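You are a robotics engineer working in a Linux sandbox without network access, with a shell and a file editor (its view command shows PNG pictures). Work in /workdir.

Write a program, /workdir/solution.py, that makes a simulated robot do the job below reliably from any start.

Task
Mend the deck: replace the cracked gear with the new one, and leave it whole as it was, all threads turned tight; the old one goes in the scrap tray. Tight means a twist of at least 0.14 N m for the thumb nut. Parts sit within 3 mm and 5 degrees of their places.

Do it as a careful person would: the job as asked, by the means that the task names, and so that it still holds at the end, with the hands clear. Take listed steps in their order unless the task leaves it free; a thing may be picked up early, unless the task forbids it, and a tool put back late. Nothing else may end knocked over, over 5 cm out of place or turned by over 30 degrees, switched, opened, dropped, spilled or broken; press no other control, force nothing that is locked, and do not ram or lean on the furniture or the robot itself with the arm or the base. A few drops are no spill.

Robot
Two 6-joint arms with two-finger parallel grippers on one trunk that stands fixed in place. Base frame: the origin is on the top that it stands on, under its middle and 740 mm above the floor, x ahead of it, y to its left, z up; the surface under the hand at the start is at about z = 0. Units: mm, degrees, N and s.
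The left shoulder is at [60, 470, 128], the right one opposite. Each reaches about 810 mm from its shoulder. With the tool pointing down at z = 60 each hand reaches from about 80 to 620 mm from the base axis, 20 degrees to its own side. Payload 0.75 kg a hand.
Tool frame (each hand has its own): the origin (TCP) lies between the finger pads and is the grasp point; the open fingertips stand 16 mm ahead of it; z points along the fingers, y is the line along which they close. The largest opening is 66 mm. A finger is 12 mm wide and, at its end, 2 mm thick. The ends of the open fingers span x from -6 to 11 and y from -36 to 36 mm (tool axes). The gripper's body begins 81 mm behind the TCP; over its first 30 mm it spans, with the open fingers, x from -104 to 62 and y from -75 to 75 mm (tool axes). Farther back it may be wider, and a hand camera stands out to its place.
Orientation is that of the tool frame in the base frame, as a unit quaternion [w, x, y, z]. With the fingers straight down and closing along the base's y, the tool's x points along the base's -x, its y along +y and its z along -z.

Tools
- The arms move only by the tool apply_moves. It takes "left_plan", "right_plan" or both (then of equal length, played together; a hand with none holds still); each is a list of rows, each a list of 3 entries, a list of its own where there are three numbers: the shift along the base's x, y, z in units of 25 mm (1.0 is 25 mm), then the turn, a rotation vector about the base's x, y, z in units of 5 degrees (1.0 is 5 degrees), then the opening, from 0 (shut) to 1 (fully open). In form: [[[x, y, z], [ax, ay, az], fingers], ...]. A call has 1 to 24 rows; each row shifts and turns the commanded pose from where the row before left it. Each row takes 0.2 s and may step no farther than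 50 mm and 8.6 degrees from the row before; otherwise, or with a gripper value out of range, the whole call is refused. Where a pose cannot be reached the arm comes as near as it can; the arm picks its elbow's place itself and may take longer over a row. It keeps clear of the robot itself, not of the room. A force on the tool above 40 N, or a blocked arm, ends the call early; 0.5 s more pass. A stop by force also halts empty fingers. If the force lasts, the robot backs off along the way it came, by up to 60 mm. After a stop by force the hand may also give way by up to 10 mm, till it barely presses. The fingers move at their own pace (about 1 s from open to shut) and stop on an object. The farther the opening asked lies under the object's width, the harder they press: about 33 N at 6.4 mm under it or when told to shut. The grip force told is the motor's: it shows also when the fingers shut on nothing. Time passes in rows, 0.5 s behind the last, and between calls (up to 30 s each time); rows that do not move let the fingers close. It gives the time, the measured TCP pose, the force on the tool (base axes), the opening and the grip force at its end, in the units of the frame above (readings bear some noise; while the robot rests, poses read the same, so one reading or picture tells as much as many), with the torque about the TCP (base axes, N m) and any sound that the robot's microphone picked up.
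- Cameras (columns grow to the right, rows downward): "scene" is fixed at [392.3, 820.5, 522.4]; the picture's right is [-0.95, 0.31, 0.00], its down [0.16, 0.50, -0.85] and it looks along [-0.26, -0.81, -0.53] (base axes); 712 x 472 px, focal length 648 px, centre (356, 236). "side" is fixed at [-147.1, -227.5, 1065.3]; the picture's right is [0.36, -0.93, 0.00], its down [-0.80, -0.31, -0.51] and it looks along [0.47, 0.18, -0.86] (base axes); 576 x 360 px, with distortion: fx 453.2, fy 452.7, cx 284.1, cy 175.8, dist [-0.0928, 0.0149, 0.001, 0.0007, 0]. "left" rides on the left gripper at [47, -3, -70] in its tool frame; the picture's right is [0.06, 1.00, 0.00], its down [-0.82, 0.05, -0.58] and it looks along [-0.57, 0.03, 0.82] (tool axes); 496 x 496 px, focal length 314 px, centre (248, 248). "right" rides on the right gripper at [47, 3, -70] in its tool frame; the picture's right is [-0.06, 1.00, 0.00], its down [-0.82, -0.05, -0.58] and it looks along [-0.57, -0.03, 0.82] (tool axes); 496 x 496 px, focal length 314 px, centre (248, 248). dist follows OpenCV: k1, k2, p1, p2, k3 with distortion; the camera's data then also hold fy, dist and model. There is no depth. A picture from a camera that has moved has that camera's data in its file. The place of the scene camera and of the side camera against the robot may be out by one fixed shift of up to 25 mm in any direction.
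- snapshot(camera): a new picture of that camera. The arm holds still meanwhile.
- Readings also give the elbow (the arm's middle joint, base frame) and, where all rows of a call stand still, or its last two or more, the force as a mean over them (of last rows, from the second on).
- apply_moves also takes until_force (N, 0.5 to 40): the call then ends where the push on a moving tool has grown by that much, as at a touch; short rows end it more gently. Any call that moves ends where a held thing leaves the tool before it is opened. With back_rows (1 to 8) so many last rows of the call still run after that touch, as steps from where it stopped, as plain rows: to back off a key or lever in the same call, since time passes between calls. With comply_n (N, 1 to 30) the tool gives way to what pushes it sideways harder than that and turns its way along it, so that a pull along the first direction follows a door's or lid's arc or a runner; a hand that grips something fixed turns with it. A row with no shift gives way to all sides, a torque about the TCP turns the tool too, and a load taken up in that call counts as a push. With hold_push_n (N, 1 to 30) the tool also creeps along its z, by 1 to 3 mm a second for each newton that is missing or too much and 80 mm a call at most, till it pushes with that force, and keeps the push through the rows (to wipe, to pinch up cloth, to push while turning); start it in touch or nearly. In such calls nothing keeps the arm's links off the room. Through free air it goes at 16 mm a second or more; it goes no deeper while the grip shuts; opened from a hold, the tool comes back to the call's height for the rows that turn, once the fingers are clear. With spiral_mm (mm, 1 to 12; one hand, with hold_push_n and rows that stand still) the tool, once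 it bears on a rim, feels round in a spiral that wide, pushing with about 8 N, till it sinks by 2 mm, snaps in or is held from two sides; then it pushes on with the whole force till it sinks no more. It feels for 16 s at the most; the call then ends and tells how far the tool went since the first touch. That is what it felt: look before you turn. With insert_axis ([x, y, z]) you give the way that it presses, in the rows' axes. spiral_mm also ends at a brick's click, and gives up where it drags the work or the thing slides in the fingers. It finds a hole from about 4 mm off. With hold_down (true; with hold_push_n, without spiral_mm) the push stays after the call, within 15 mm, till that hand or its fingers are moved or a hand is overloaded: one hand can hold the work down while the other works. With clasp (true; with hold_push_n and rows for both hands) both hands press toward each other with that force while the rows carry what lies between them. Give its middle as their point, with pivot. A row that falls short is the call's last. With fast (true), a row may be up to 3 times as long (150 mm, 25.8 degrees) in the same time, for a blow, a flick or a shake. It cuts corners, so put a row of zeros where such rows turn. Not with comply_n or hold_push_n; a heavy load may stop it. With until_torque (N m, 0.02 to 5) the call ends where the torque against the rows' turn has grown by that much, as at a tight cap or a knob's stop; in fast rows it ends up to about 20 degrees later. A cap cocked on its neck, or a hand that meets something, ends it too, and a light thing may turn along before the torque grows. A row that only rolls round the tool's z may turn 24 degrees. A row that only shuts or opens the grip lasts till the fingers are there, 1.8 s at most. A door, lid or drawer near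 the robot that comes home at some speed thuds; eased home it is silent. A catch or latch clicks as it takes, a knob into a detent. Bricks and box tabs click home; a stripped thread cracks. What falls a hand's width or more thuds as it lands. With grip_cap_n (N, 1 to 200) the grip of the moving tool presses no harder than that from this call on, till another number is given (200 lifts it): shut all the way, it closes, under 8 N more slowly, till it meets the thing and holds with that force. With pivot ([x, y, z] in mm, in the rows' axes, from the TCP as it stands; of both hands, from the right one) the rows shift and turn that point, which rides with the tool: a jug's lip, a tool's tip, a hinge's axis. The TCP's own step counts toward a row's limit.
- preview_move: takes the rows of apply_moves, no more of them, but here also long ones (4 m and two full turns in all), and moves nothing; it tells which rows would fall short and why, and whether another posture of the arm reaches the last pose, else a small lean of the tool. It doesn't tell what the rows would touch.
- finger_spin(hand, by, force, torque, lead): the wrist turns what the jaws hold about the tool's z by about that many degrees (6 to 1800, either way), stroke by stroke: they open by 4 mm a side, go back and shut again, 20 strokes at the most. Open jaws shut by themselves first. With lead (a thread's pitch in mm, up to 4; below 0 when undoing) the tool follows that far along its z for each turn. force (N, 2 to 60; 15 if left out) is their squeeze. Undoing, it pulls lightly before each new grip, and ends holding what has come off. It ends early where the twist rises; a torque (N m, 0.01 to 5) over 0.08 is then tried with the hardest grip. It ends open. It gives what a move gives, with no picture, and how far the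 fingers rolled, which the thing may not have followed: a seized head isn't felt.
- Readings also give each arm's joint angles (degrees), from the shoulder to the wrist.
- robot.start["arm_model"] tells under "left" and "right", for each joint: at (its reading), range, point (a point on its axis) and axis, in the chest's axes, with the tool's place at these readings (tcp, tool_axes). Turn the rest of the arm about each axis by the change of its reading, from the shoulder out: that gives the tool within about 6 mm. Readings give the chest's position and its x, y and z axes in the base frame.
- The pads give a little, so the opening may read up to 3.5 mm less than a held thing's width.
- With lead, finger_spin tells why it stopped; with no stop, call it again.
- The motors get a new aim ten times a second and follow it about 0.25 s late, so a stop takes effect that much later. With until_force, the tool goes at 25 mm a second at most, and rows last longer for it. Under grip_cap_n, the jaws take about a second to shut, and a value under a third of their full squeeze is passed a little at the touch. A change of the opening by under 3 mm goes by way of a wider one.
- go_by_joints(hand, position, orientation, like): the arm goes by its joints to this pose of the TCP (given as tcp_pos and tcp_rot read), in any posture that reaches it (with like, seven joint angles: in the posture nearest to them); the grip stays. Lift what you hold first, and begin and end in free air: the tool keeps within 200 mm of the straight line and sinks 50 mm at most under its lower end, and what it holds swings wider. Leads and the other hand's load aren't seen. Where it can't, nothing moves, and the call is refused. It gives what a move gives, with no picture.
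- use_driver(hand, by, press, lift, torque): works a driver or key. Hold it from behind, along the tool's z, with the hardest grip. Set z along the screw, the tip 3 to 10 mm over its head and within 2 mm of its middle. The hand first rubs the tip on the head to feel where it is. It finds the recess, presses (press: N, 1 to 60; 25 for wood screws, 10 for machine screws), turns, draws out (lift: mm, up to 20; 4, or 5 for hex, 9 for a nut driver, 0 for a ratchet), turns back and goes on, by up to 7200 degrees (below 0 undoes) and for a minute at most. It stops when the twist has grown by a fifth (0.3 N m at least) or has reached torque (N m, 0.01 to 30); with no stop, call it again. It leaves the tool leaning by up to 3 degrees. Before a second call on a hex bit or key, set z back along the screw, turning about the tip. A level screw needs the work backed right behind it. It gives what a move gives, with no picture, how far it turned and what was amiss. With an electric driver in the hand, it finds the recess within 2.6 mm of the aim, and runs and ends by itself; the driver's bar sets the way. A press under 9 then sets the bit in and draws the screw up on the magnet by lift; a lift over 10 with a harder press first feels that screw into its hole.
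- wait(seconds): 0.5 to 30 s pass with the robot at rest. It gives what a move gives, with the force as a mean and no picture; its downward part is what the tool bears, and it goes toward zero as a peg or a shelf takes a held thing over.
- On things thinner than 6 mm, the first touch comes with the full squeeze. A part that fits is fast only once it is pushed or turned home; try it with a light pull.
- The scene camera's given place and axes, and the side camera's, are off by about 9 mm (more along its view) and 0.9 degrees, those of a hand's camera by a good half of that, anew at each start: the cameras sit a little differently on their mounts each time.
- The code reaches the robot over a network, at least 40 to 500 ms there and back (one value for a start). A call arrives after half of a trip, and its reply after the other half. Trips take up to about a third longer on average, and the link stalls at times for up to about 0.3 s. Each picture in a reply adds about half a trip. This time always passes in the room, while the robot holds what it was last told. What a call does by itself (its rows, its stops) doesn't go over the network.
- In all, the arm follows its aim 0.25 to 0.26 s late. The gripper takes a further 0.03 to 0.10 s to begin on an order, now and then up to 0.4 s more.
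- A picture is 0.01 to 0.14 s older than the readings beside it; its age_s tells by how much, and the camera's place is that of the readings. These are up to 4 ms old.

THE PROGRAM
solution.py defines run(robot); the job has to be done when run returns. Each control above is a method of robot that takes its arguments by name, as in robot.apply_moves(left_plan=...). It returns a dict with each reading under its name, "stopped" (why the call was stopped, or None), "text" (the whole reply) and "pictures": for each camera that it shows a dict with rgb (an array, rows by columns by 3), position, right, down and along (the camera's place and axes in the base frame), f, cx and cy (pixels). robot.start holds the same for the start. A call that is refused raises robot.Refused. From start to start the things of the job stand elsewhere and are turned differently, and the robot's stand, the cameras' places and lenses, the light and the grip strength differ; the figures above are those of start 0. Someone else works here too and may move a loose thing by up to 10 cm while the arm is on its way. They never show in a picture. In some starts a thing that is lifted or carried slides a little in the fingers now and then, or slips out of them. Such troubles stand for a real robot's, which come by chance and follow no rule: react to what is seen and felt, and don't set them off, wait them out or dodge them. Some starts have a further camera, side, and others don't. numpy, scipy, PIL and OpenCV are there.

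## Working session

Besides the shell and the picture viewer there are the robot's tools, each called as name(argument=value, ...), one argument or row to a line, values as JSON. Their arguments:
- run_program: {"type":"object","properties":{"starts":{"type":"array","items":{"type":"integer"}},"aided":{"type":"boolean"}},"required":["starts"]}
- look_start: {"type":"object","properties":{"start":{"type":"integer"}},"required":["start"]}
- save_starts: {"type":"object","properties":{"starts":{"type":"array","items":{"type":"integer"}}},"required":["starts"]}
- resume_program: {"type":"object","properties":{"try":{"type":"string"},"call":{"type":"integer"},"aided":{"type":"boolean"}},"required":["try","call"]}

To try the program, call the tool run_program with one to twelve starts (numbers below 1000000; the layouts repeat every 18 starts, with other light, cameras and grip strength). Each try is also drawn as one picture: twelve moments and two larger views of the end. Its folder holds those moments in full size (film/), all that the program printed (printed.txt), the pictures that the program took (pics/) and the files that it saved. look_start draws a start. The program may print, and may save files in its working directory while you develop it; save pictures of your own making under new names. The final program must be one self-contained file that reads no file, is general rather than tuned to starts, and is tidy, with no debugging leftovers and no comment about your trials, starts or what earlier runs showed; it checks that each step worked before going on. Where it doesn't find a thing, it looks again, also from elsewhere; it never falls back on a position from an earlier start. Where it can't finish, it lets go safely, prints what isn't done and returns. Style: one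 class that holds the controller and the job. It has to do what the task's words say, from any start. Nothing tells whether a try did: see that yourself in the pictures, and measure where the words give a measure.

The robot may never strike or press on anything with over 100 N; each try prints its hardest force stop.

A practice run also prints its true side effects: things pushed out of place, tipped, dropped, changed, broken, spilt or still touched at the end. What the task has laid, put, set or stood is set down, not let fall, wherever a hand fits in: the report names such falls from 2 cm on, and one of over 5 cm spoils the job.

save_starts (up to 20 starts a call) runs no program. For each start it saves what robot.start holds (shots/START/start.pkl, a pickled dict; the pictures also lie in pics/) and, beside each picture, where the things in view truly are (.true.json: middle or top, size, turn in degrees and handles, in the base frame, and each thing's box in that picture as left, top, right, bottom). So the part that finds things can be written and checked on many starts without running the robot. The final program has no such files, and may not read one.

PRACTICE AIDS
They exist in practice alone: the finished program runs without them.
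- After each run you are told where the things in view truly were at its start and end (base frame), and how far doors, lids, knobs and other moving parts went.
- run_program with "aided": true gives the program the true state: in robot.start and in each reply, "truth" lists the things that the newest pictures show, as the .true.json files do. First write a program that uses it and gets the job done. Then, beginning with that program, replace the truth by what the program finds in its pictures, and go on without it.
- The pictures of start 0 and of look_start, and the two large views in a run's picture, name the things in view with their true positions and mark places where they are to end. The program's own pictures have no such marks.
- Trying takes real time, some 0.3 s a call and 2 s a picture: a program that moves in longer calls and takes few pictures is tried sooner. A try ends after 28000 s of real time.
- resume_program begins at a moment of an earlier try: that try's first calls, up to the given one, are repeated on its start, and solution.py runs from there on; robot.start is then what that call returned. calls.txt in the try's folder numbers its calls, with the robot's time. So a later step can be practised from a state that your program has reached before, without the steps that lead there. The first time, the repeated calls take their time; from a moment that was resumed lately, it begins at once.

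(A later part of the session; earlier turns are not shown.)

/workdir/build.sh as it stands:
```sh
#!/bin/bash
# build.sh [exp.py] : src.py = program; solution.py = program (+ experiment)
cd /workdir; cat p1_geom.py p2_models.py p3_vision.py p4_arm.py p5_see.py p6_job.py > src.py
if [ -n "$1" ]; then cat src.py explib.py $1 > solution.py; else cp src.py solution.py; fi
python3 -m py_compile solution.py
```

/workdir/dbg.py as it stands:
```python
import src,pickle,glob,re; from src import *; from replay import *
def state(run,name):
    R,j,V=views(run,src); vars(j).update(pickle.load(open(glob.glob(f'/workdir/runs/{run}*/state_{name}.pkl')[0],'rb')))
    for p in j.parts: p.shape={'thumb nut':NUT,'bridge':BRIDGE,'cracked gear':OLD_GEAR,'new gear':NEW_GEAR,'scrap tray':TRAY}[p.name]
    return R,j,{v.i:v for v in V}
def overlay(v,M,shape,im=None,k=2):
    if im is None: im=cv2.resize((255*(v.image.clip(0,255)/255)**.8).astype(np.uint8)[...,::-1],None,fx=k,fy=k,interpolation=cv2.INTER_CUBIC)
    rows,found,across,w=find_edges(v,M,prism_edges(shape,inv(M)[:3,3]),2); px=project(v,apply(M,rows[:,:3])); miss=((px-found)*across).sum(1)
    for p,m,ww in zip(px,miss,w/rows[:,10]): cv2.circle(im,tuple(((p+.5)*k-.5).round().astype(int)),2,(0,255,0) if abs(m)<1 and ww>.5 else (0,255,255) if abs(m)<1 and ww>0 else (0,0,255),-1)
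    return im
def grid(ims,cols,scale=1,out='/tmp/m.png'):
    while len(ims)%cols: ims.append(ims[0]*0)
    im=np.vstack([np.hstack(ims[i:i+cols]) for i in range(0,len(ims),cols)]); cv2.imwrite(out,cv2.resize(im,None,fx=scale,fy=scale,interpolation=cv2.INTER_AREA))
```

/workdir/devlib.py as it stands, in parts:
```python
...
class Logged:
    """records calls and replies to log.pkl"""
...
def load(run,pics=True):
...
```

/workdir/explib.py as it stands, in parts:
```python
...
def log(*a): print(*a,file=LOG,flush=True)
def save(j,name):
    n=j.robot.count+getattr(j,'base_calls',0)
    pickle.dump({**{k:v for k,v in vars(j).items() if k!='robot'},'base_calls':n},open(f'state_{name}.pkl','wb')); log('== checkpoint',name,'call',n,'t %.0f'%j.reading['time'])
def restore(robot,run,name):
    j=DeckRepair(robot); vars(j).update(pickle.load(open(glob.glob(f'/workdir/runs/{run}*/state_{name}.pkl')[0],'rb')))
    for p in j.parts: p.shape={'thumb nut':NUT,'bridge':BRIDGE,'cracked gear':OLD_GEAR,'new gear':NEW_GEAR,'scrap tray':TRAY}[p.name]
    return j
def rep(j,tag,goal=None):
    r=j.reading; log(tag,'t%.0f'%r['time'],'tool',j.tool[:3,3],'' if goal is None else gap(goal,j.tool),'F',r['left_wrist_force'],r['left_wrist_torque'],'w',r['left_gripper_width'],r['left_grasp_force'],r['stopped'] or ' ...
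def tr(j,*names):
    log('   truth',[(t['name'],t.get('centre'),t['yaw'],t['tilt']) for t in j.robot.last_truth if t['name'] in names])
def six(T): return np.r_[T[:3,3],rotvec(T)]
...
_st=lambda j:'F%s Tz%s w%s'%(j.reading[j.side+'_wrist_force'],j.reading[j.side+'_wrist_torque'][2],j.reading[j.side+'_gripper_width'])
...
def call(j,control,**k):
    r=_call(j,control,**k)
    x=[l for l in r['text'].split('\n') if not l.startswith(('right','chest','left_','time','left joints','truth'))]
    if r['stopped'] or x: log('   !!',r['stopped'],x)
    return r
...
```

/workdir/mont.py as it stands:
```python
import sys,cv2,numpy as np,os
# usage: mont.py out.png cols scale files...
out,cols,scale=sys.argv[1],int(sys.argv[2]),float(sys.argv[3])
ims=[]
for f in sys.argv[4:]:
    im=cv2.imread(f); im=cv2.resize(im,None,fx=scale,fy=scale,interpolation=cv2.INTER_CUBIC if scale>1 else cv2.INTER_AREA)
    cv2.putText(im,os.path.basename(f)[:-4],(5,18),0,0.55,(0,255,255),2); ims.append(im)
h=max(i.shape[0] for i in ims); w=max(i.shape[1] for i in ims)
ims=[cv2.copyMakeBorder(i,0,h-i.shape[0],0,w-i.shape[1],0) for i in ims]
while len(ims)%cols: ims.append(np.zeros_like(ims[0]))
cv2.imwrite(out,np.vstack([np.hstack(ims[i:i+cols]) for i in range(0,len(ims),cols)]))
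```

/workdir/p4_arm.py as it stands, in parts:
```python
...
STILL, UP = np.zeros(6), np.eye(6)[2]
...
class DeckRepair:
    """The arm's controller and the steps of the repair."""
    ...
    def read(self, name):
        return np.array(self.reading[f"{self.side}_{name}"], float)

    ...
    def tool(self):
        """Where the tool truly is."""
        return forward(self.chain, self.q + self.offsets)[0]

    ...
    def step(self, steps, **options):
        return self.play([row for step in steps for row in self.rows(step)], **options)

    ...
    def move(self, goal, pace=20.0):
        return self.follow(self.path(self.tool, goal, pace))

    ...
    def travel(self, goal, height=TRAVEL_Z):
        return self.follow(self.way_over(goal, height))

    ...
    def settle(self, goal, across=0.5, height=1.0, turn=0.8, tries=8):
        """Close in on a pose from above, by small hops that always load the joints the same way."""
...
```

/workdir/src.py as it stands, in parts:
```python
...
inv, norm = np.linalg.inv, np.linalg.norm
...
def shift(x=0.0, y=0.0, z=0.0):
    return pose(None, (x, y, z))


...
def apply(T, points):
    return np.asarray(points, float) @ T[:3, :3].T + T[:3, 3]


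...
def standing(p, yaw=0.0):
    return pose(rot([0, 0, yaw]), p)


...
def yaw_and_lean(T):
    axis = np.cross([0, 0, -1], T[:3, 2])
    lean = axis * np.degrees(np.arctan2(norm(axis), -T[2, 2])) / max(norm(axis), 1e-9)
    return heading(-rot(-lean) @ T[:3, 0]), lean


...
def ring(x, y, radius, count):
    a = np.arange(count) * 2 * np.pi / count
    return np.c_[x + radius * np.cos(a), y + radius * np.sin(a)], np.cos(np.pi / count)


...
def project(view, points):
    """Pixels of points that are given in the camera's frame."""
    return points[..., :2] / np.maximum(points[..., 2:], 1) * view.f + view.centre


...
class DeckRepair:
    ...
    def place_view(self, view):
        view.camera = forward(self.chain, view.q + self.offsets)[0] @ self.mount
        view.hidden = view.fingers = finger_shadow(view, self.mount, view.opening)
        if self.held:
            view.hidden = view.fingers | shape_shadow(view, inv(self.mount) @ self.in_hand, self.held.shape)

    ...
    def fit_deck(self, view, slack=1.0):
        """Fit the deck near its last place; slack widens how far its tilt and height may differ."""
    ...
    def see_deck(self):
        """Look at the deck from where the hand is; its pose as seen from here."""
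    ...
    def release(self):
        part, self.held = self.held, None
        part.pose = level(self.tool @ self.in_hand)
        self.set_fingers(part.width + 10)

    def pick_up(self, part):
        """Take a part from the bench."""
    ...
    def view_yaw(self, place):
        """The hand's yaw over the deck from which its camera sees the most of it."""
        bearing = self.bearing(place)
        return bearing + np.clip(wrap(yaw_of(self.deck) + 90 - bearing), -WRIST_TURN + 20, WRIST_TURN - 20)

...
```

View /workdir/runs/018_start0/film.png

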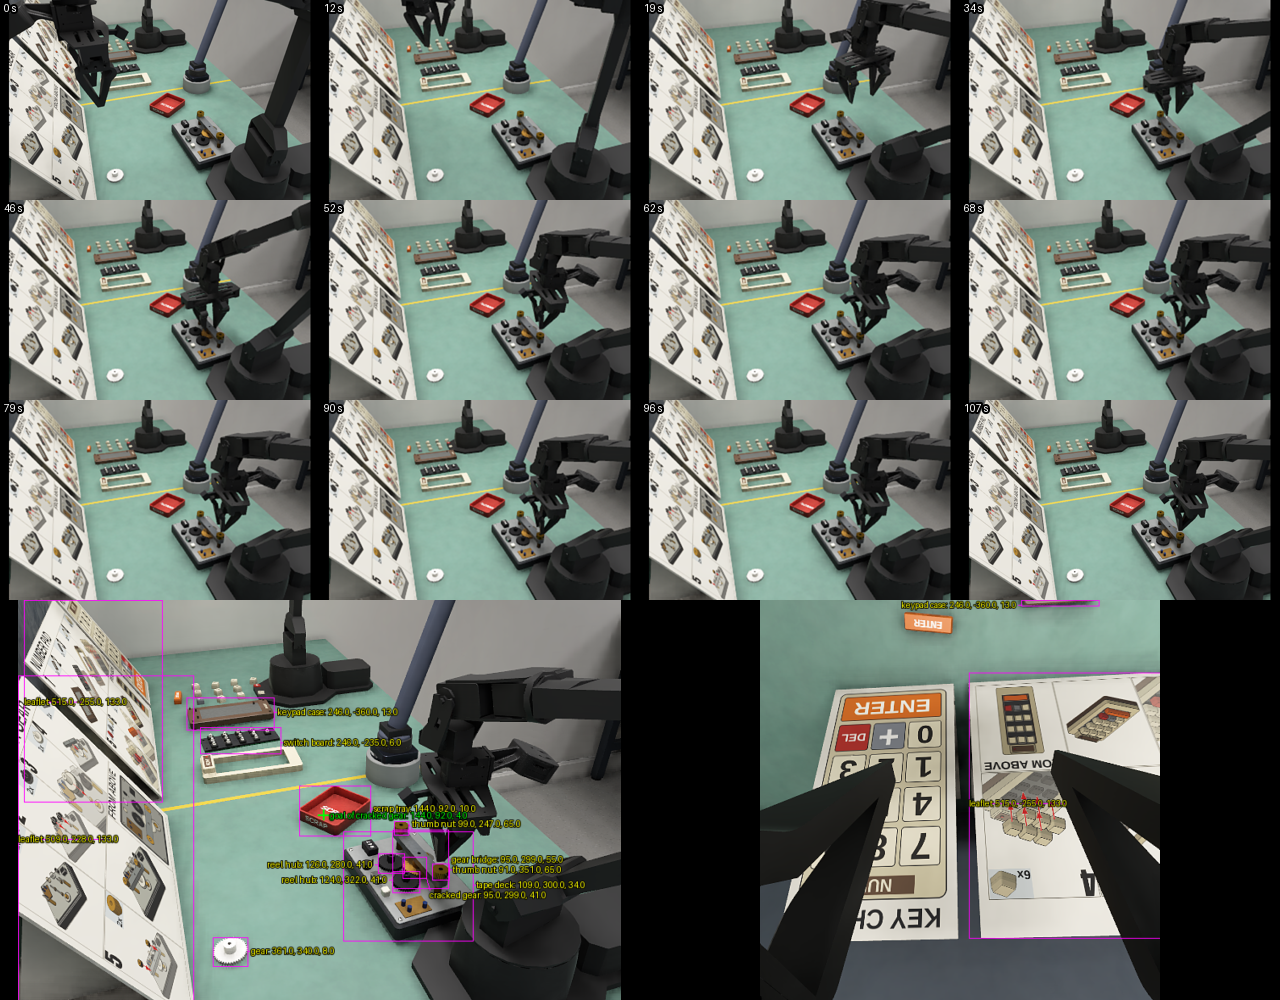

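```bash
cd /workdir && grep -n "checkpoint bridge " -A60 runs/018_start17/trace.txt | grep -v "hand_over\|can_reach" | cut -c1-185; ls runs/018_start17/pics/*left.png | tail -22 | xargs -n1 basename | tr '\n' ' '
```

```text
154:== checkpoint bridge call 109 t 229
155- 110 t232 follow [7] -> True to [270.69 234.74 112.   -23.22] miss [-0.95 -0.86 -2.02 -0.16  0.23 -0.22] F[2.1, -1.5, -0.1] Tz-0.01 w25.5
156- 111 t232 fit_deck view -> q0.90 n178 [ 0.46  0.03 -0.05  0.04 -0.05  0.05]
157- 112 t233 follow [2] -> True to [271.16 234.77  77.95 -23.18] miss [ 0.12 -0.4  -1.99  0.2   0.06 -0.14] F[0.2, -0.7, 1.1] Tz0.01 w25.5
158- 113 t233 fit_deck view -> q0.80 n128 [ 0.03 -0.02  0.18  0.03 -0.02 -0.01]
159- 114 t234 follow [3] -> True to [271.23 234.8   59.18 -23.19] miss [ 0.34 -0.28  0.42 -0.03 -0.13 -0.21] F[0.4, 0.0, 0.6] Tz0.02 w25.5
160- 115 t234 fit_deck view -> q0.75 n73 [-0.1  -0.05  0.04 -0.01  0.01 -0.01]
161- 116 t236 settle [271.15 234.78  56.04 -23.2 ] 0.70 -> True n1 miss [-0.19  0.33 -0.68 -0.02 -0.1  -0.19]
162- 117 t237 set_fingers 0 -> None [271.43 234.69  56.55]F[0.8, -0.6, 7.0] Tz0.02 w13.6 g33.1
163- 118 t237 locate view cracked gear [ 271.22  234.63   32.75   -0.06    0.02 -113.16] [6] -> None 
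164- 118 t237 see_held view -> False [ -0.26   0.   -23.51   0.01  -0.09 -90.16]
165- 118 t237 fit_deck view -> q0.94 n59 [ 0.19  0.16  0.1  -0.01 -0.01  0.01]
166- 119 t240 follow [8] -> True to [271.49 234.5   88.26 -23.  ] miss [ 0.77 -0.82  0.78  0.03  0.15  0.  ] F[0.7, 0.1, -2.6] Tz0.01 w13.6
167- 120 t240 locate view cracked gear [ 270.61  234.89   63.66    0.05   -0.13 -113.21] [6] -> [ 270.34  234.94   63.31   -0.21    0.33 -113.21] 
168- 120 t240 see_held view -> True [ -0.53  -0.07 -23.86  -0.31   0.28 -90.16]
169- 120 t240 fit_deck view -> q0.94 n125 [-0.15 -0.34  0.12  0.01 -0.02 -0.  ]
170-== checkpoint gearoff call 120 t 240
172- 121 t242 follow [7] -> True to [274.97  20.62 112.   -64.43] miss [ 1.66  0.26 -2.69  0.36 -0.04  0.3 ] F[-1.5, 3.9, -0.4] Tz0.02 w13.6
173- 122 t242 seek_part view scrap tray [274.97  20.62  -0.15   0.01  -0.    96.29] 150 -> q0.84 n32 
175- 123 t244 follow [4] -> True to [275.26  21.14  38.72 -64.38] miss [ 0.23 -0.31 -2.21  0.13  0.01  0.27] F[-0.6, -1.1, 1.3] Tz0.04 w13.6
176- 124 t245 follow [4] -> True to [275.26  21.14  26.22 -64.38] miss [-0.82 -1.01 -0.71 -0.03  0.06 -0.11] F[0.1, 1.3, 8.3] Tz0.0 w13.6
177- 125 t247 set_fingers 24.50 -> None [276.14  21.86  26.92]F[0.6, -1.9, 1.1] Tz-0.03 w24.5 g0.1
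178- 126 t248 follow [5] -> True to [276.14  21.86 112.   -64.37] miss [ 0.06 -1.51  8.37 -0.95 -0.4  -0.25] F[-0.5, -1.7, -1.9] Tz0.02 w24.5
179-== checkpoint scrap call 127 t 248
180- 128 t251 follow [8] -> True to [ 271.22  234.59  112.   -113.18] miss [-0.46  0.65 -4.73  0.34 -0.66 -0.28] F[2.2, -1.2, -0.1] Tz-0.03 w66.1
181- 129 t251 fit_deck view -> q0.96 n155 [-0.56  0.31 -0.1   0.1  -0.06 -0.13]
182- 130 t254 follow [12] -> True to [270.72 235.01 112.   -23.32] miss [-0.97 -1.04 -0.92 -0.18  0.41 -0.05] F[1.6, -1.2, 0.2] Tz0.0 w66.1
183- 131 t254 fit_deck view -> q0.97 n168 [ 0.45 -0.41  0.15  0.07  0.07  0.1 ]
184- 132 t256 follow [2] -> True to [271.1  234.68  85.   -23.22] miss [-0.3  -1.38 -0.53 -0.26  0.3   0.07] F[0.7, -0.3, 1.7] Tz0.0 w66.1
185- 133 t256 fit_deck view -> q0.93 n141 [ 0.13  0.28 -0.12  0.05  0.05  0.03]
186- 134 t259 follow [12] -> True to [ 271.18  235.01   85.   -113.19] miss [ 0.98 -0.6   1.48 -0.23 -0.21 -0.16] F[-1.0, 0.9, 1.1] Tz0.0 w66.1
187- 135 t259 fit_deck view -> q0.94 n135 [-0.3  -0.35  0.09  0.1  -0.09 -0.03]
188- 136 t261 follow [8] -> True to [ 270.97  234.76   95.   -173.22] miss [-0.1  -0.7   0.05 -0.12 -0.21 -0.07] F[0.7, 0.1, -1.8] Tz-0.01 w66.1
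189- 137 t261 fit_deck view -> q0.89 n153 [-0.46  0.18 -0.12  0.13 -0.12  0.08]
192- 139 t267 follow [22] -> True to [200.74 433.03 112.   -14.72] miss [-2.14  0.42 -2.7   0.12  0.27  0.15] F[2.3, -1.1, -0.5] Tz0.04 w31.8
193- 140 t267 seek_part view new gear [200.74 433.03  -0.11  -0.     0.    -0.  ] 150 -> q1.00 n52 
196- 142 t268 follow [1] -> True to [201.16 433.15 112.   -14.63] miss [ 0.08 -1.94 -0.57 -0.29 -0.01  0.02] F[1.0, 0.0, 0.8] Tz0.03 w31.8
197- 143 t269 follow [4] -> True to [201.16 433.15  46.37 -14.63] miss [ 0.83  0.46  0.96 -0.15 -0.49 -0.14] F[0.1, 0.4, 1.4] Tz0.01 w31.8
198- 144 t269 locate view new gear [201.16 433.15  -1.63   0.     0.     0.01] [6] -> [201.33 433.    -0.84   0.01   0.     0.01] 
199- 145 t270 follow [1] -> True to [201.33 433.    26.16 -14.63] miss [ 1.42  0.15  1.45 -0.17 -0.54 -0.11] F[0.2, 0.2, 1.4] Tz-0.03 w31.8
200- 146 t270 locate view new gear [201.33 433.    -0.84   0.     0.     0.01] [6] -> [201.06 433.33  -0.57   0.01   0.02   0.01] 
201- 148 t274 settle [201.06 433.33  22.43 -14.63] 0.80 -> True n2 miss [ 0.42 -0.1   0.    0.06  0.16 -0.11]
202- 149 t275 set_fingers 0 -> None [200.41 433.89  21.48]F[0.8, 0.3, 4.6] Tz-0.02 w13.6 g33.0
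203- 150 t276 follow [2] -> True to [200.41 433.89  36.48 -14.59] miss [ 0.48 -0.66  0.62  0.02  0.04  0.17] F[-0.1, -0.2, -2.5] Tz-0.01 w13.6
204- 151 t276 locate view new gear [200.74 434.33  13.46   0.    -0.01  -0.13] [6] -> [200.51 434.32  13.84  -0.06  -0.03  -0.13] 
205- 151 t276 see_held view -> True [  0.56  -0.06 -21.67  -0.05  -0.06  14.6 ]
206-== checkpoint newgear call 151 t 276
120_left.png 122_left.png 127_left.png 129_left.png 131_left.png 137_left.png 139_left.png 141_left.png 143_left.png 146_left.png 149_left.png 151_left.png 156_left.png 158_left.png 161_left.png 163_left.png 165_left.png 167_left.png 170_left.png 175_left.png 177_left.png 182_left.png 
```

```bash
cd /workdir && P=runs/018_start17/pics; python3 mont.py /tmp/m.png 3 1 $P/141_left.png $P/143_left.png $P/146_left.png $P/149_left.png $P/156_left.png $P/161_left.png $P/163_left.png $P/165_left.png $P/182_left.png
```

```text
(no output)
```

View /tmp/m.png

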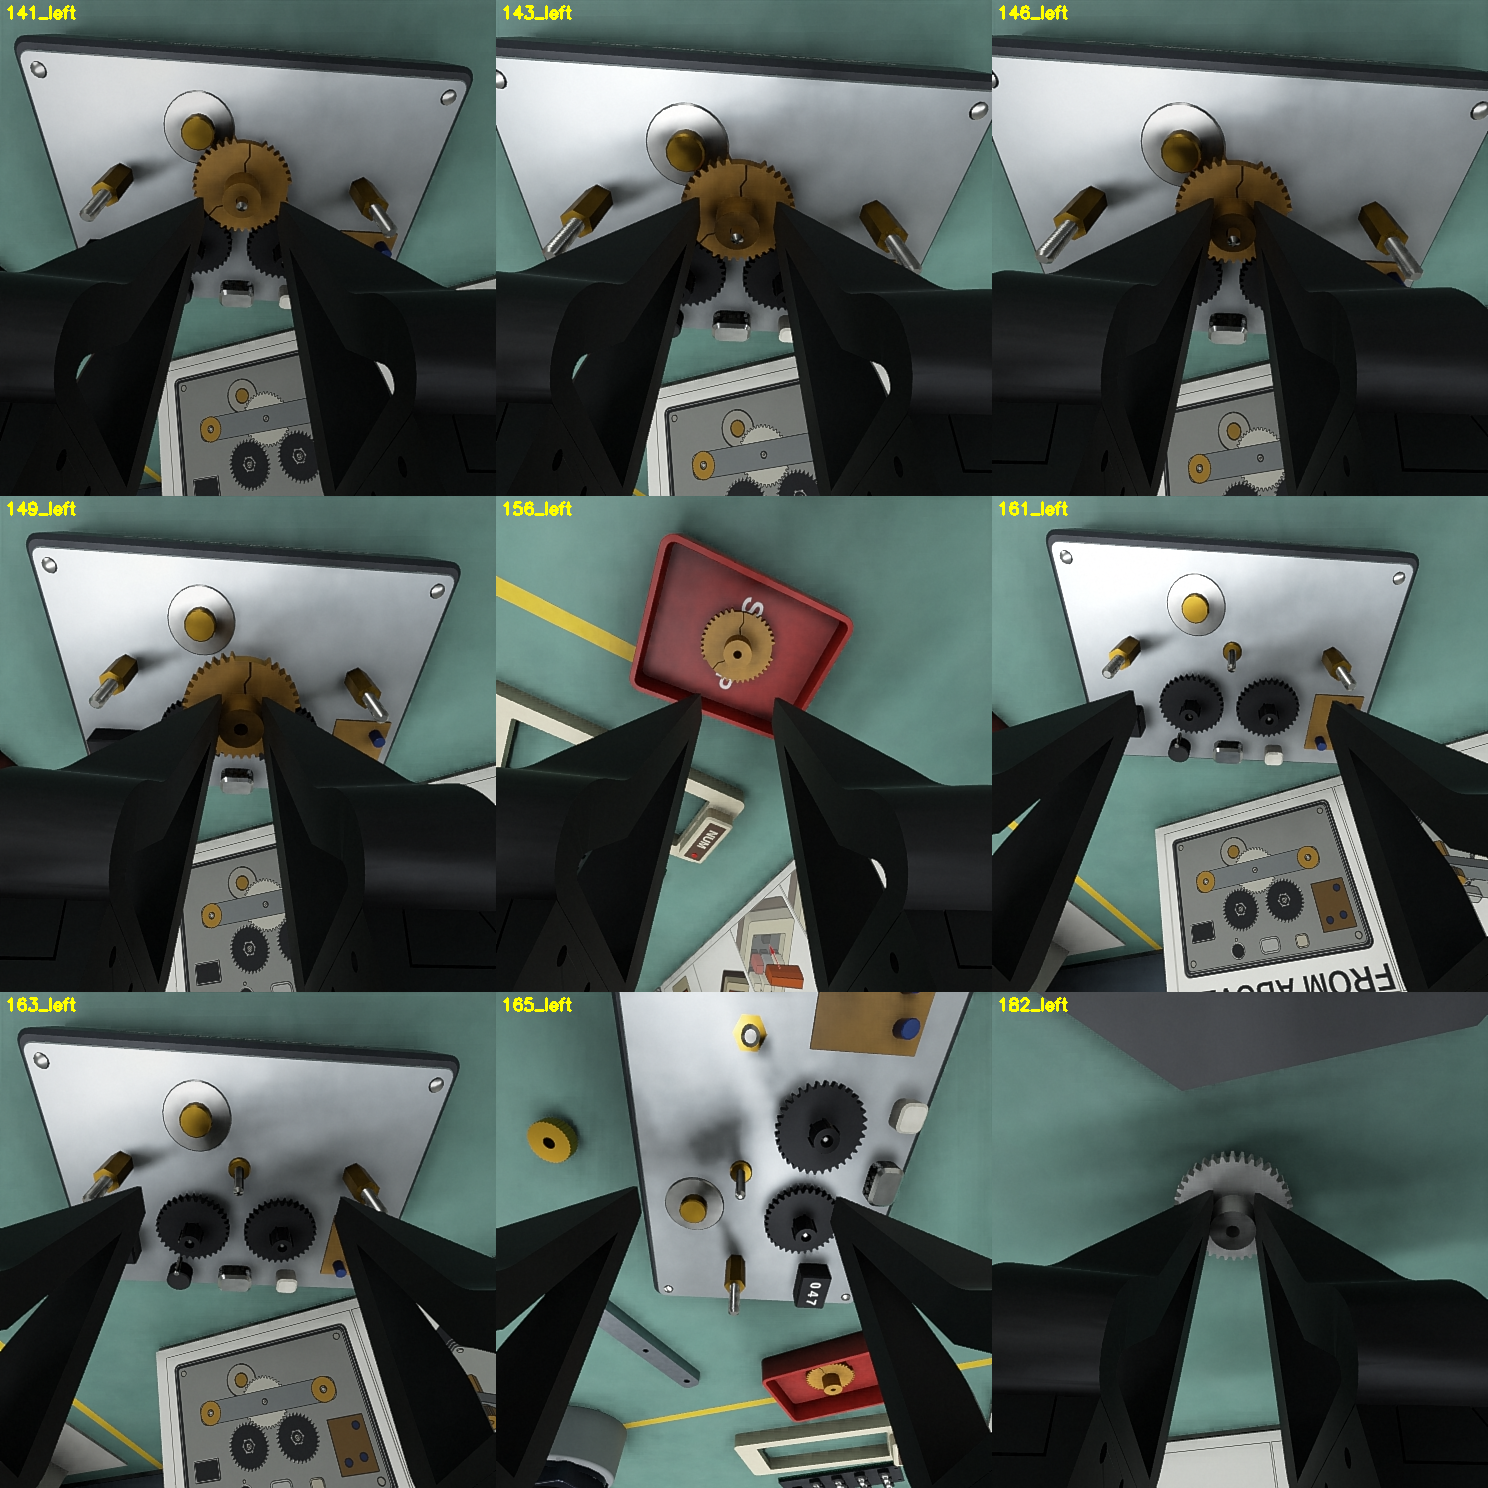

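```bash
cd /workdir && cat > an25.py <<'E'
from dbg import *
R,j,V=state('018_start17','newgear')
print(sorted(V)[-16:])
j.held=None
ims=[]
keys=[k for k in sorted(V) if 128<=k<=138]
for k in keys[:5]:
    v=V[k]; j.place_view(v); f=j.fit_deck(v); M=f.M
    row=[]
    for x,zs,r in ((-52,(50,66,67,68),2.5),(0,(33,50,52,54),2),(52,(50,66,67,68),2.5)):
        c=project(v,apply(M,[x,0,zs[1]-6])); K=7; h=35
        A=np.array([[K,0,(h-c[0])*K],[0,K,(h-c[1])*K]],float)
        im=cv2.warpAffine((255*(v.image.clip(0,255)/255)**.7).astype(np.uint8)[...,::-1].copy(),A,(2*h*K,2*h*K),flags=cv2.INTER_CUBIC)
        for z,col in zip(zs,((255,0,0),(0,255,0),(0,0,255),(255,0,255))):
            if z in (67,): continue
            p=project(v,apply(M,np.c_[ring(x,0,r,24)[0],np.full(24,z)]))
            cv2.polylines(im,[((p@A[:,:2].T+A[:,2])*16).round().astype(np.int32)],True,col,1,cv2.LINE_AA,4)
        row.append(im)
    ims+=row
grid(ims[3:12],3,1)
E
python3 an25.py
```

```text
[111, 113, 115, 118, 120, 122, 127, 129, 131, 133, 135, 137, 140, 144, 146, 151]
```

View /tmp/m.png

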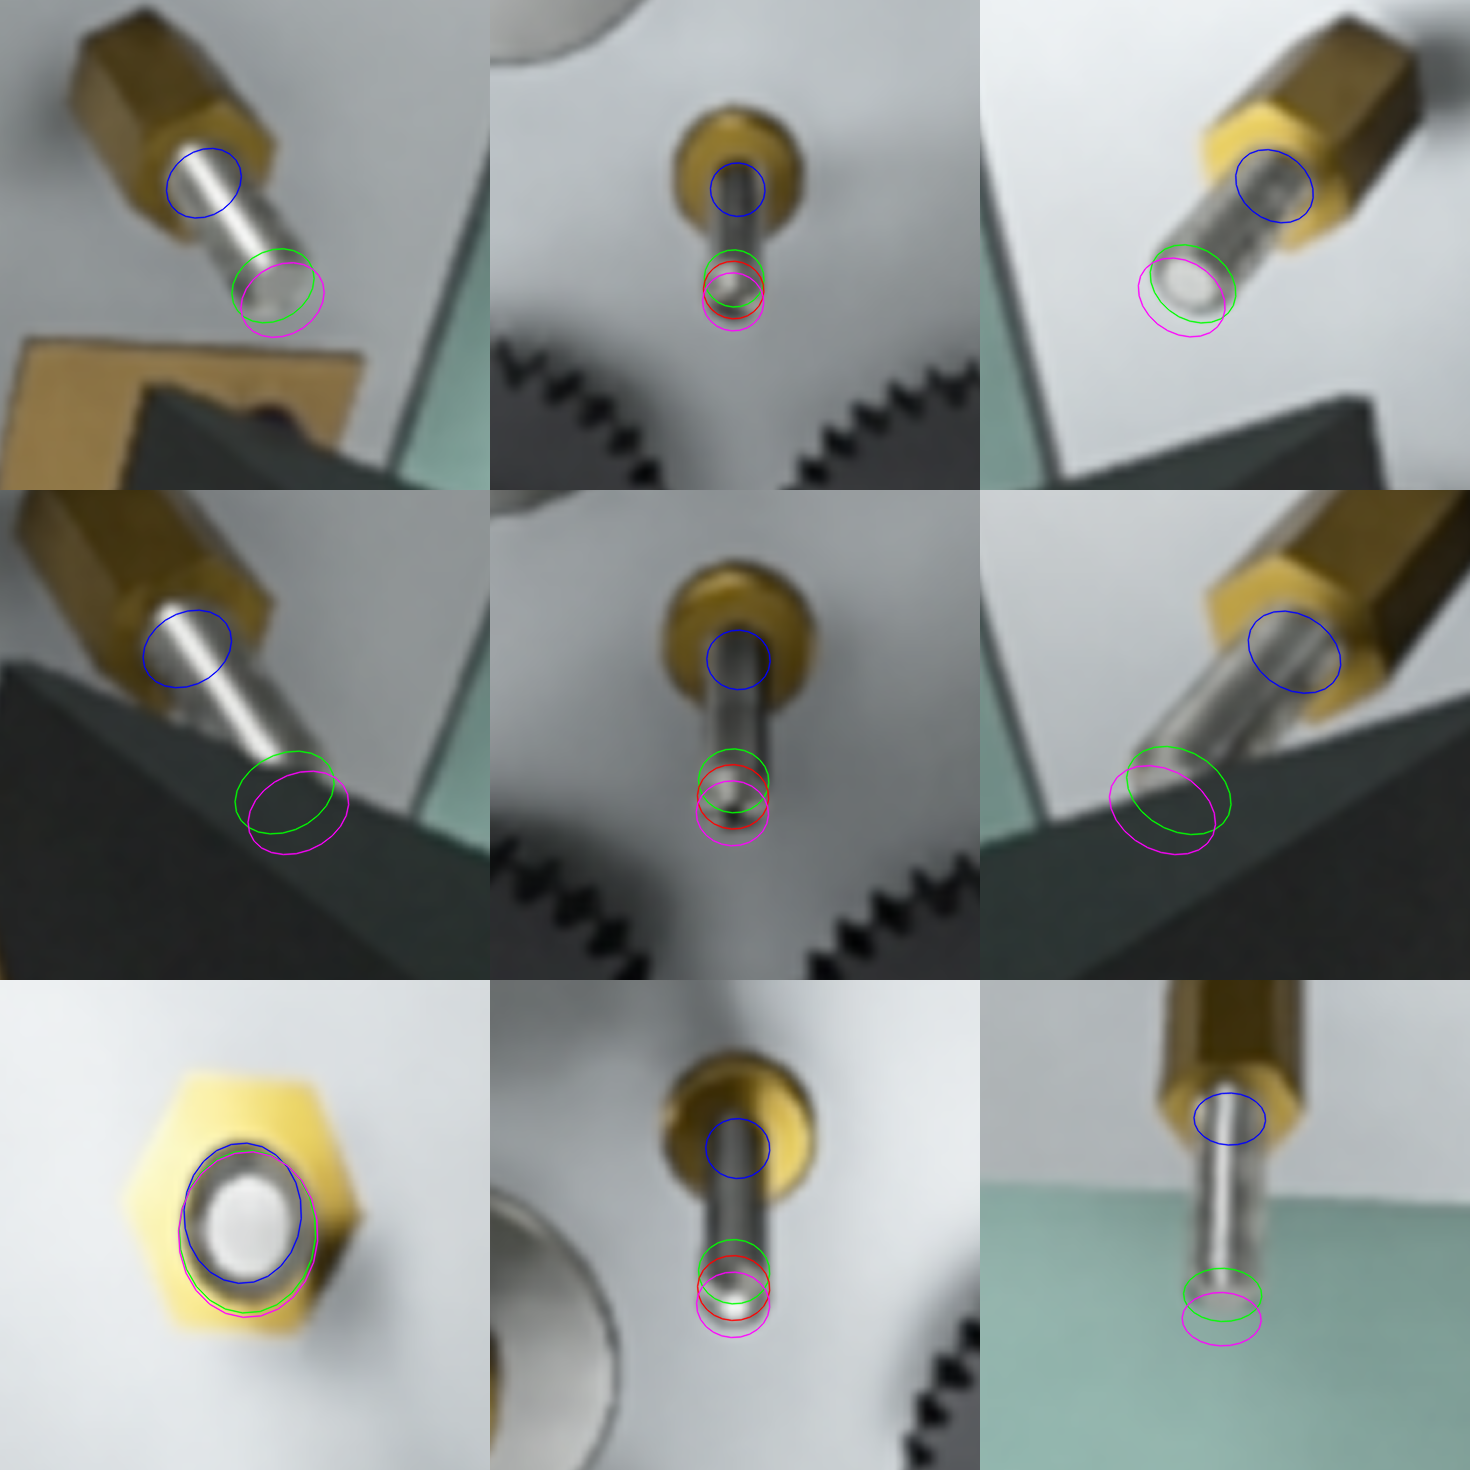

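```bash
cd /workdir
python3 - <<'E'
s=open('explib.py').read()
a=s.index('def restore('); b=s.index('def rep(')
s=s[:a]+'''def restore(robot,run):
    for f in sorted(glob.glob(f'/workdir/runs/{run}*/state_*.pkl')):
        d=pickle.load(open(f,'rb')); r=d['reading']
        if abs(r['time']-robot.start.get('time',r['time']))<1.0 and ('left_tcp_pos' not in robot.start or norm(np.subtract(r['left_tcp_pos'],robot.start['left_tcp_pos']))<3): break
    else: raise SystemExit('no state')
    j=DeckRepair(robot); new={p.name:p for p in j.parts}; vars(j).update(d); log('restored',f)
    for p in j.parts:
        for k,v in vars(new[p.name]).items():
            if k in ('shape','tint','grip_z','width') or k not in vars(p): setattr(p,k,v)
    return j
'''+s[b:]
s=s.replace("if not l.startswith(('right',","if not l.startswith(('stops so far','right',")
s=s.replace("def save(j,name):\n","def save(j,name):\n    j.call('wait',seconds=0.5)\n")
open('explib.py','w').write(s)
E
cat > exp10.py <<'E'
def hand_for(j,place,yaw=None):
    if yaw is not None: place=place@standing([0,0,0],yaw-yaw_and_lean(place@inv(j.in_hand))[0])
    return place@inv(j.in_hand)
def foot(j,deck): return six(inv(deck)@j.tool@j.in_hand)
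def trial(j,part,entry,offs,yaw=None,seat_z=None):
    seat=part.seat.copy()
    if seat_z: seat[2,3]=seat_z
    up=entry-seat[2,3]
    j.travel(hand_for(j,j.deck@seat,yaw))
    for n,off in enumerate(offs):
        o=standing([off[0],off[1],0],off[2])
        j.move(shift(z=up+8)@hand_for(j,j.see_deck()@seat@o,yaw),10)
        deck=j.see_deck()
        goal=hand_for(j,deck@seat@o,yaw)
        j.settle(shift(z=up+2.5)@goal,0.4,1.2,0.3)
        f0=foot(j,deck)
        steps=[-2.0*UP]*int((up+6)/2)+[STILL]
        ok=j.step(steps,until_force=12)
        log('TRIAL',part.name,off,'from',f0,'to',foot(j,deck),ok,_st(j)); print(part.name,off,'from',f0[[0,1,2,5]],'to',foot(j,deck),j.reading['left_wrist_force'])
        j.slack=np.zeros(6)
        if n<len(offs)-1: j.move(shift(z=up+8)@goal if foot(j,deck)[2]>entry-2 else shift(z=entry+8-foot(j,deck)[2])@j.tool,4)
def run(robot):
    robot=Logged(robot); j=restore(robot,'018')
    try:
        trial(j,j.new_gear,54,[(0,0,0),(1,0,0),(0,1.5,0),(-2,0,0),(0,-2.5,0),(0,0,0)],j.view_yaw(j.deck))
        j.release(); j.new_gear.fitted=True; j.travel(j.tool); j.see_deck(); tr(j,'gear'); save(j,'gearin')
        j.pick_up(j.bridge); save(j,'bridgeup')
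        trial(j,j.bridge,67,[(0,0,0),(.8,0,0),(0,1.2,0),(-1.6,0,0),(0,0,1.2),(0,-2,0),(0,0,0)])
        j.release(); j.bridge.fitted=True; j.travel(j.tool); j.see_deck(); tr(j,'gear bridge'); save(j,'bridgein')
        nut=j.nuts[0]; j.pick_up(nut); save(j,'nutup')
        trial(j,nut,67,[(0,0,0),(.8,0,0),(0,1.2,0),(-1.6,0,0),(0,-2,0),(0,0,0)],j.view_yaw(j.deck),63.8)
        j.release(); nut.fitted=True; j.travel(j.tool); j.see_deck(); tr(j,'thumb nut'); save(j,'nutin')
    except RuntimeError as e: print('FAILED',e); save(j,'fail')
E
./build.sh exp10.py; tail -3 runs/018_start17/calls.txt; tail -2 runs/018_start4/calls.txt;  grep -h "checkpoint newgear" runs/018_start*/trace.txt
```

```text
149 274.9 s apply_moves
150 276.1 s apply_moves
151 276.1 s snapshot
161 371.4 s apply_moves
162 371.9 s snapshot
== checkpoint newgear call 151 t 276
== checkpoint newgear call 146 t 290
== checkpoint newgear call 162 t 371
```

```bash
cd /workdir && python3 - <<'E'
s=open('explib.py').read()
s=s.replace("""    for f in sorted(glob.glob(f'/workdir/runs/{run}*/state_*.pkl')):
        d=pickle.load(open(f,'rb')); r=d['reading']
        if abs(r['time']-robot.start.get('time',r['time']))<1.0 and ('left_tcp_pos' not in robot.start or norm(np.subtract(r['left_tcp_pos'],robot.start['left_tcp_pos']))<3): break
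""","""    now=robot.wait(seconds=0.5)
    for f in sorted(glob.glob(f'/workdir/runs/{run}*/state_*.pkl')):
        d=pickle.load(open(f,'rb')); r=d['reading']
        if 0<now['time']-r['time']<3.0 and norm(np.subtract(r['left_tcp_pos'],now['left_tcp_pos']))<3: break
""")
open('explib.py','w').write(s)
E
./build.sh exp10.py
```

```text
(no output)
```

resume_program(
  try="018_start17",
  call=151,
  aided=true,
)

```text
start 17: the program ran to its end; ended at 567 s after 224 calls; force stops 1, the hardest at 40 N; side effects: none; picture: runs/019_start17/film.png
truly, at the start (base frame, mm): tape deck middle [287.0, 230.0, 34.0], turned -113.0 degrees; reel hub middle [310.0, 243.0, 41.0], turned -113.0 degrees; reel hub middle [294.0, 204.0, 41.0], turned -113.0 degrees; gear middle [203.0, 435.0, 8.0], turned -23.0 degrees; gear bridge middle [274.0, 236.0, 55.0], turned -113.0 degrees; thumb nut middle [295.0, 283.0, 65.0], turned -113.0 degrees; thumb nut middle [254.0, 188.0, 65.0], turned -113.0 degrees; cracked gear middle [274.0, 236.0, 41.0], turned -113.0 degrees; scrap tray top [279.0, 23.0, 4.0], turned -83.0 degrees; keypad case middle [246.0, -360.0, 13.0], turned -90.0 degrees; leaflet middle [515.0, -255.0, 133.0], turned -90.0 degrees; leaflet middle [498.0, 324.0, 133.0], turned -88.0 degrees; switch board middle [246.0, -235.0, 6.0], turned -87.0 degrees; top frame middle [246.0, -115.0, 13.0], turned -92.0 degrees
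truly, at the end (base frame, mm): tape deck middle [285.0, 232.0, 34.0], turned -113.0 degrees; reel hub middle [308.0, 245.0, 41.0], turned -113.0 degrees; reel hub middle [291.0, 206.0, 41.0], turned -113.0 degrees; gear middle [272.0, 237.0, 41.0], turned -30.0 degrees; gear bridge middle [144.0, 109.0, 9.0], turned -58.0 degrees; thumb nut middle [292.0, 285.0, 70.0], turned 40.0 degrees; thumb nut middle [160.0, 215.0, 6.0], turned 15.0 degrees; cracked gear middle [279.0, 24.0, 12.0], turned -154.0 degrees; scrap tray top [279.0, 23.0, 4.0], turned -84.0 degrees; leaflet middle [498.0, 324.0, 133.0], turned -88.0 degrees; keypad case middle [246.0, -360.0, 13.0], turned -90.0 degrees; leaflet middle [515.0, -255.0, 133.0], turned -90.0 degrees; scrap tray middle [279.0, 23.0, 10.0], turned -84.0 degrees; switch board middle [246.0, -235.0, 6.0], turned -87.0 degrees; top frame middle [246.0, -115.0, 13.0], turned -92.0 degrees
new gear (0, 0, 0) from [  0.07   0.15  57.42 104.51] to [ -0.06   0.08  31.84   0.12  -0.12 104.54] [-0.1, -0.4, 0.6]
new gear (1, 0, 0) from [  1.36   0.08  56.81 104.62] to [  0.11   0.11  51.37   0.08  -0.05 104.77] [-0.7, 0.6, 0.0]
new gear (0, 1.5, 0) from [ -0.4    1.61  57.5  104.68] to [ -0.36   1.06  51.24   0.05   0.21 104.72] [-1.2, 0.9, -0.4]
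new gear (-2, 0, 0) from [ -1.99  -0.06  56.48 104.77] to [ -0.38   0.96  32.46  -0.16  -0.55 104.67] [-0.3, -1.1, 1.9]
new gear (0, -2.5, 0) from [  0.3   -2.4   56.66 104.8 ] to [ -0.45   0.42  31.8    0.15  -0.63 105.06] [1.5, -1.8, 2.6]
new gear (0, 0, 0) from [ -0.29  -0.35  56.6  104.95] to [ -0.31   0.63  31.14  -0.06   0.1  105.  ] [-0.4, -0.7, 0.4]
bridge (0, 0, 0) from [-0.04  0.23 69.34 -0.04] to [ 0.4   0.76 52.98  0.36 -0.28 -0.03] [-1.3, 0.6, 3.7]
bridge (0.8, 0, 0) from [ 1.06  0.44 68.82 -0.17] to [ 1.17  1.31 53.02  0.47 -0.16 -0.14] [-1.5, 1.2, 5.9]
bridge (0, 1.2, 0) from [-0.17  1.23 69.81  0.19] to [ 0.16  1.47 53.28  0.2   0.07  0.23] [-1.2, 0.8, 5.2]
bridge (-1.6, 0, 0) from [-1.65  0.39 69.75  0.01] to [-1.78  0.74 52.96  0.1  -0.1   0.  ] [-0.9, 0.9, 5.0]
bridge (0, 0, 1.2) from [ 0.08  0.12 70.14  1.39] to [-0.05  0.56 53.14  0.4  -0.04  1.38] [-0.8, 1.1, 5.3]
bridge (0, -2, 0) from [ 0.04 -2.36 69.08 -0.18] to [ 0.41 -1.68 52.99  0.26 -0.17 -0.16] [-1.5, 1.4, 4.3]
bridge (0, 0, 0) from [-0.06 -0.57 69.09 -0.22] to [ 0.55  0.53 52.97  0.23 -0.13  0.38] [-0.7, 1.9, 4.9]
thumb nut (0, 0, 0) from [-52.14   0.02  69.57 -32.37] to [-52.43  -0.67  68.09  -0.37   0.01 -32.38] [0.4, -0.5, -0.8]
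thumb nut (0.8, 0, 0) from [-51.12  -0.2   69.51 -32.61] to [-51.84  -0.45  66.08  -0.19   0.15 -32.46] [-0.6, 0.2, 0.3]
thumb nut (0, 1.2, 0) from [-51.94   1.45  69.34 -33.17] to [-52.     4.62  66.67   0.79   0.04 -33.07] [-1.0, 1.7, 14.3]
thumb nut (-1.6, 0, 0) from [-53.82   0.37  68.98 -33.22] to [-53.02   2.22  66.79   0.64   0.26 -33.25] [0.2, 1.0, 3.1]
thumb nut (0, -2, 0) from [-51.7   -2.05  70.5  -33.09] to [-51.82   0.59  66.87   0.85  -0.05 -32.94] [-1.7, 0.5, 4.7]
thumb nut (0, 0, 0) from [-51.79  -0.09  69.59 -32.98] to [-51.33   1.91  67.04   0.64  -0.11 -32.93] [-0.3, 0.6, 3.8]
```

```bash
cd /workdir && grep -v "hand_over\|can_reach" runs/019_start17/trace.txt | cut -c1-200 | grep -n "gearin" -A34
```

```text
68:== checkpoint gearin call 210 t 356
69- 211 t358 follow [7] -> True to [143.62 109.62 112.   -76.78] miss [-0.93 -0.47  1.13  0.37  0.33 -0.27] F[-0.7, 1.2, 0.1] Tz0.01 w35.7
70- 212 t358 seek_part view bridge [143.62 109.62   0.53   0.     0.   -76.78] 150 -> q0.89 n59 
71- 213 t359 follow [1] -> True to [143.33 109.71 112.   -76.83] miss [ 0.21 -0.81 -0.52 -0.14 -0.16  0.14] F[-1.6, 2.6, -1.0] Tz-0.01 w35.7
72- 214 t361 follow [4] -> True to [143.33 109.71  45.43 -76.83] miss [-0.82 -0.05 -1.49 -0.18  0.1   0.07] F[0.6, -1.2, 2.3] Tz0.01 w35.7
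73- 215 t361 locate view bridge [143.33 109.71   2.43   0.     0.   -76.83] [6] -> [143.4  109.34   1.05  -0.02  -0.03 -76.88] 
74- 216 t362 follow [2] -> True to [143.4  109.34  23.05 -76.88] miss [ 0.61 -0.4  -0.7  -0.2   0.17 -0.07] F[0.1, -0.2, 1.7] Tz0.01 w35.7
75- 217 t362 locate view bridge [143.4  109.34   1.05   0.     0.   -76.88] [6] -> [143.65 109.5    0.5   -0.    -0.   -76.83] 
76- 220 t367 settle [143.65 109.5   18.5  -76.83] 0.80 -> True n3 miss [ 0.5   0.37  0.38  0.09 -0.19 -0.19]
77- 221 t368 set_fingers 0 -> None [143.65 109.23  18.12]F[0.1, 0.7, 1.7] Tz0.0 w17.1 g33.3
78- 222 t370 follow [2] -> True to [143.65 109.23  33.12 -76.6 ] miss [-0.27  0.05  1.57  0.04  0.08  0.04] F[0.6, -1.2, -2.3] Tz0.02 w17.1
79- 223 t370 locate view bridge [143.78 109.16  13.75   0.01  -0.1  -76.95] [6] -> [143.56 109.65  14.06  -0.09  -0.25 -76.86] 
80- 223 t370 see_held view -> True [ -0.81  -0.1  -17.3    0.04  -0.11  -0.15]
81-== checkpoint bridgeup call 224 t 371
82-   !! stopped in row 8 (left hand): the held thing left the tool; the commanded pose is now the measured one ['stopped in row 8 (left hand): the held thing left the tool; the commanded pose is now the
83- 225 t373 follow [9] -> False to [ 269.81  234.79  112.   -113.21] miss [ 92.81  89.9   -2.63   0.72   0.15 -25.05] F[-0.7, 2.1, -0.8] Tz0.0 w0.0
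84- 226 t373 locate view bridge [176.83 144.58  97.2   -0.35  -0.72 -88.25] [6] -> None 
85- 226 t373 see_held view -> False [ -0.81  -0.1  -17.3    0.04  -0.11  -0.15]
86- 226 t373 fit_deck view -> q0.90 n71 [-1.09 -1.29 -0.1   0.03  0.03 -0.16]
87- 227 t376 follow [14] -> True to [ 268.72  233.49   92.2  -113.37] miss [-1.13  0.91  0.62 -0.23  0.05 -0.29] F[0.6, -0.5, 1.6] Tz-0.01 w0.0
88- 228 t376 locate view bridge [ 269.77  232.32   74.21    0.14    0.23 -113.26] [6] -> None 
89- 228 t376 see_held view -> False [ -0.81  -0.1  -17.3    0.04  -0.11  -0.15]
90- 228 t376 fit_deck view -> q0.87 n99 [ 0.84  0.92  0.34  0.03 -0.05  0.13]
91- 235 t388 settle [ 269.53  234.44   87.13 -113.24] 0.40 1.20 0.30 -> True n7 miss [-0.24  0.04  0.16  0.08 -0.1   0.04]
92-   !! stopped in row 12 (left hand): the force on the tool changed by as much as was asked; the commanded pose now lies on the row's line, as far along as the tool got ["stopped in row 12 (left hand):
93-TRIAL bridge (0, 0, 0) from [-0.04  0.23 69.34 -0.06 -0.11 -0.04] to [ 0.4   0.76 52.98  0.36 -0.28 -0.03] False F[-1.3, 0.6, 3.7] Tz0.01 w0.0
94- 237 t392 follow [6] -> True to [ 270.    233.89   92.64 -113.26] miss [ 0.81 -0.89  2.37 -0.29 -0.23  0.05] F[-0.2, -0.6, -2.2] Tz0.01 w0.0
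95- 238 t392 locate view bridge [ 269.05  234.56   72.86   -0.05   -0.11 -113.45] [6] -> None 
96- 238 t392 see_held view -> False [ -0.81  -0.1  -17.3    0.04  -0.11  -0.15]
97- 238 t392 fit_deck view -> q0.92 n100 [-0.09  0.11  0.36  0.03 -0.04  0.02]
98- 239 t394 follow [1] -> True to [ 269.17  233.85   92.66 -113.21] miss [-0.73 -0.31 -1.09  0.2   0.05  0.21] F[0.0, -0.2, -1.7] Tz0.04 w0.0
99- 240 t394 locate view bridge [ 270.    234.26   76.18   -0.03   -0.22 -113.53] [6] -> None 
100- 240 t394 see_held view -> False [ -0.81  -0.1  -17.3    0.04  -0.11  -0.15]
101- 240 t394 fit_deck view -> q0.91 n102 [ 0.15  0.13  0.21  0.04 -0.02 -0.01]
102- 248 t406 settle [ 269.37  234.01   87.01 -113.22] 0.40 1.20 0.30 -> False n8 miss [-0.25  0.4   0.68  0.08  0.13  0.17]
```

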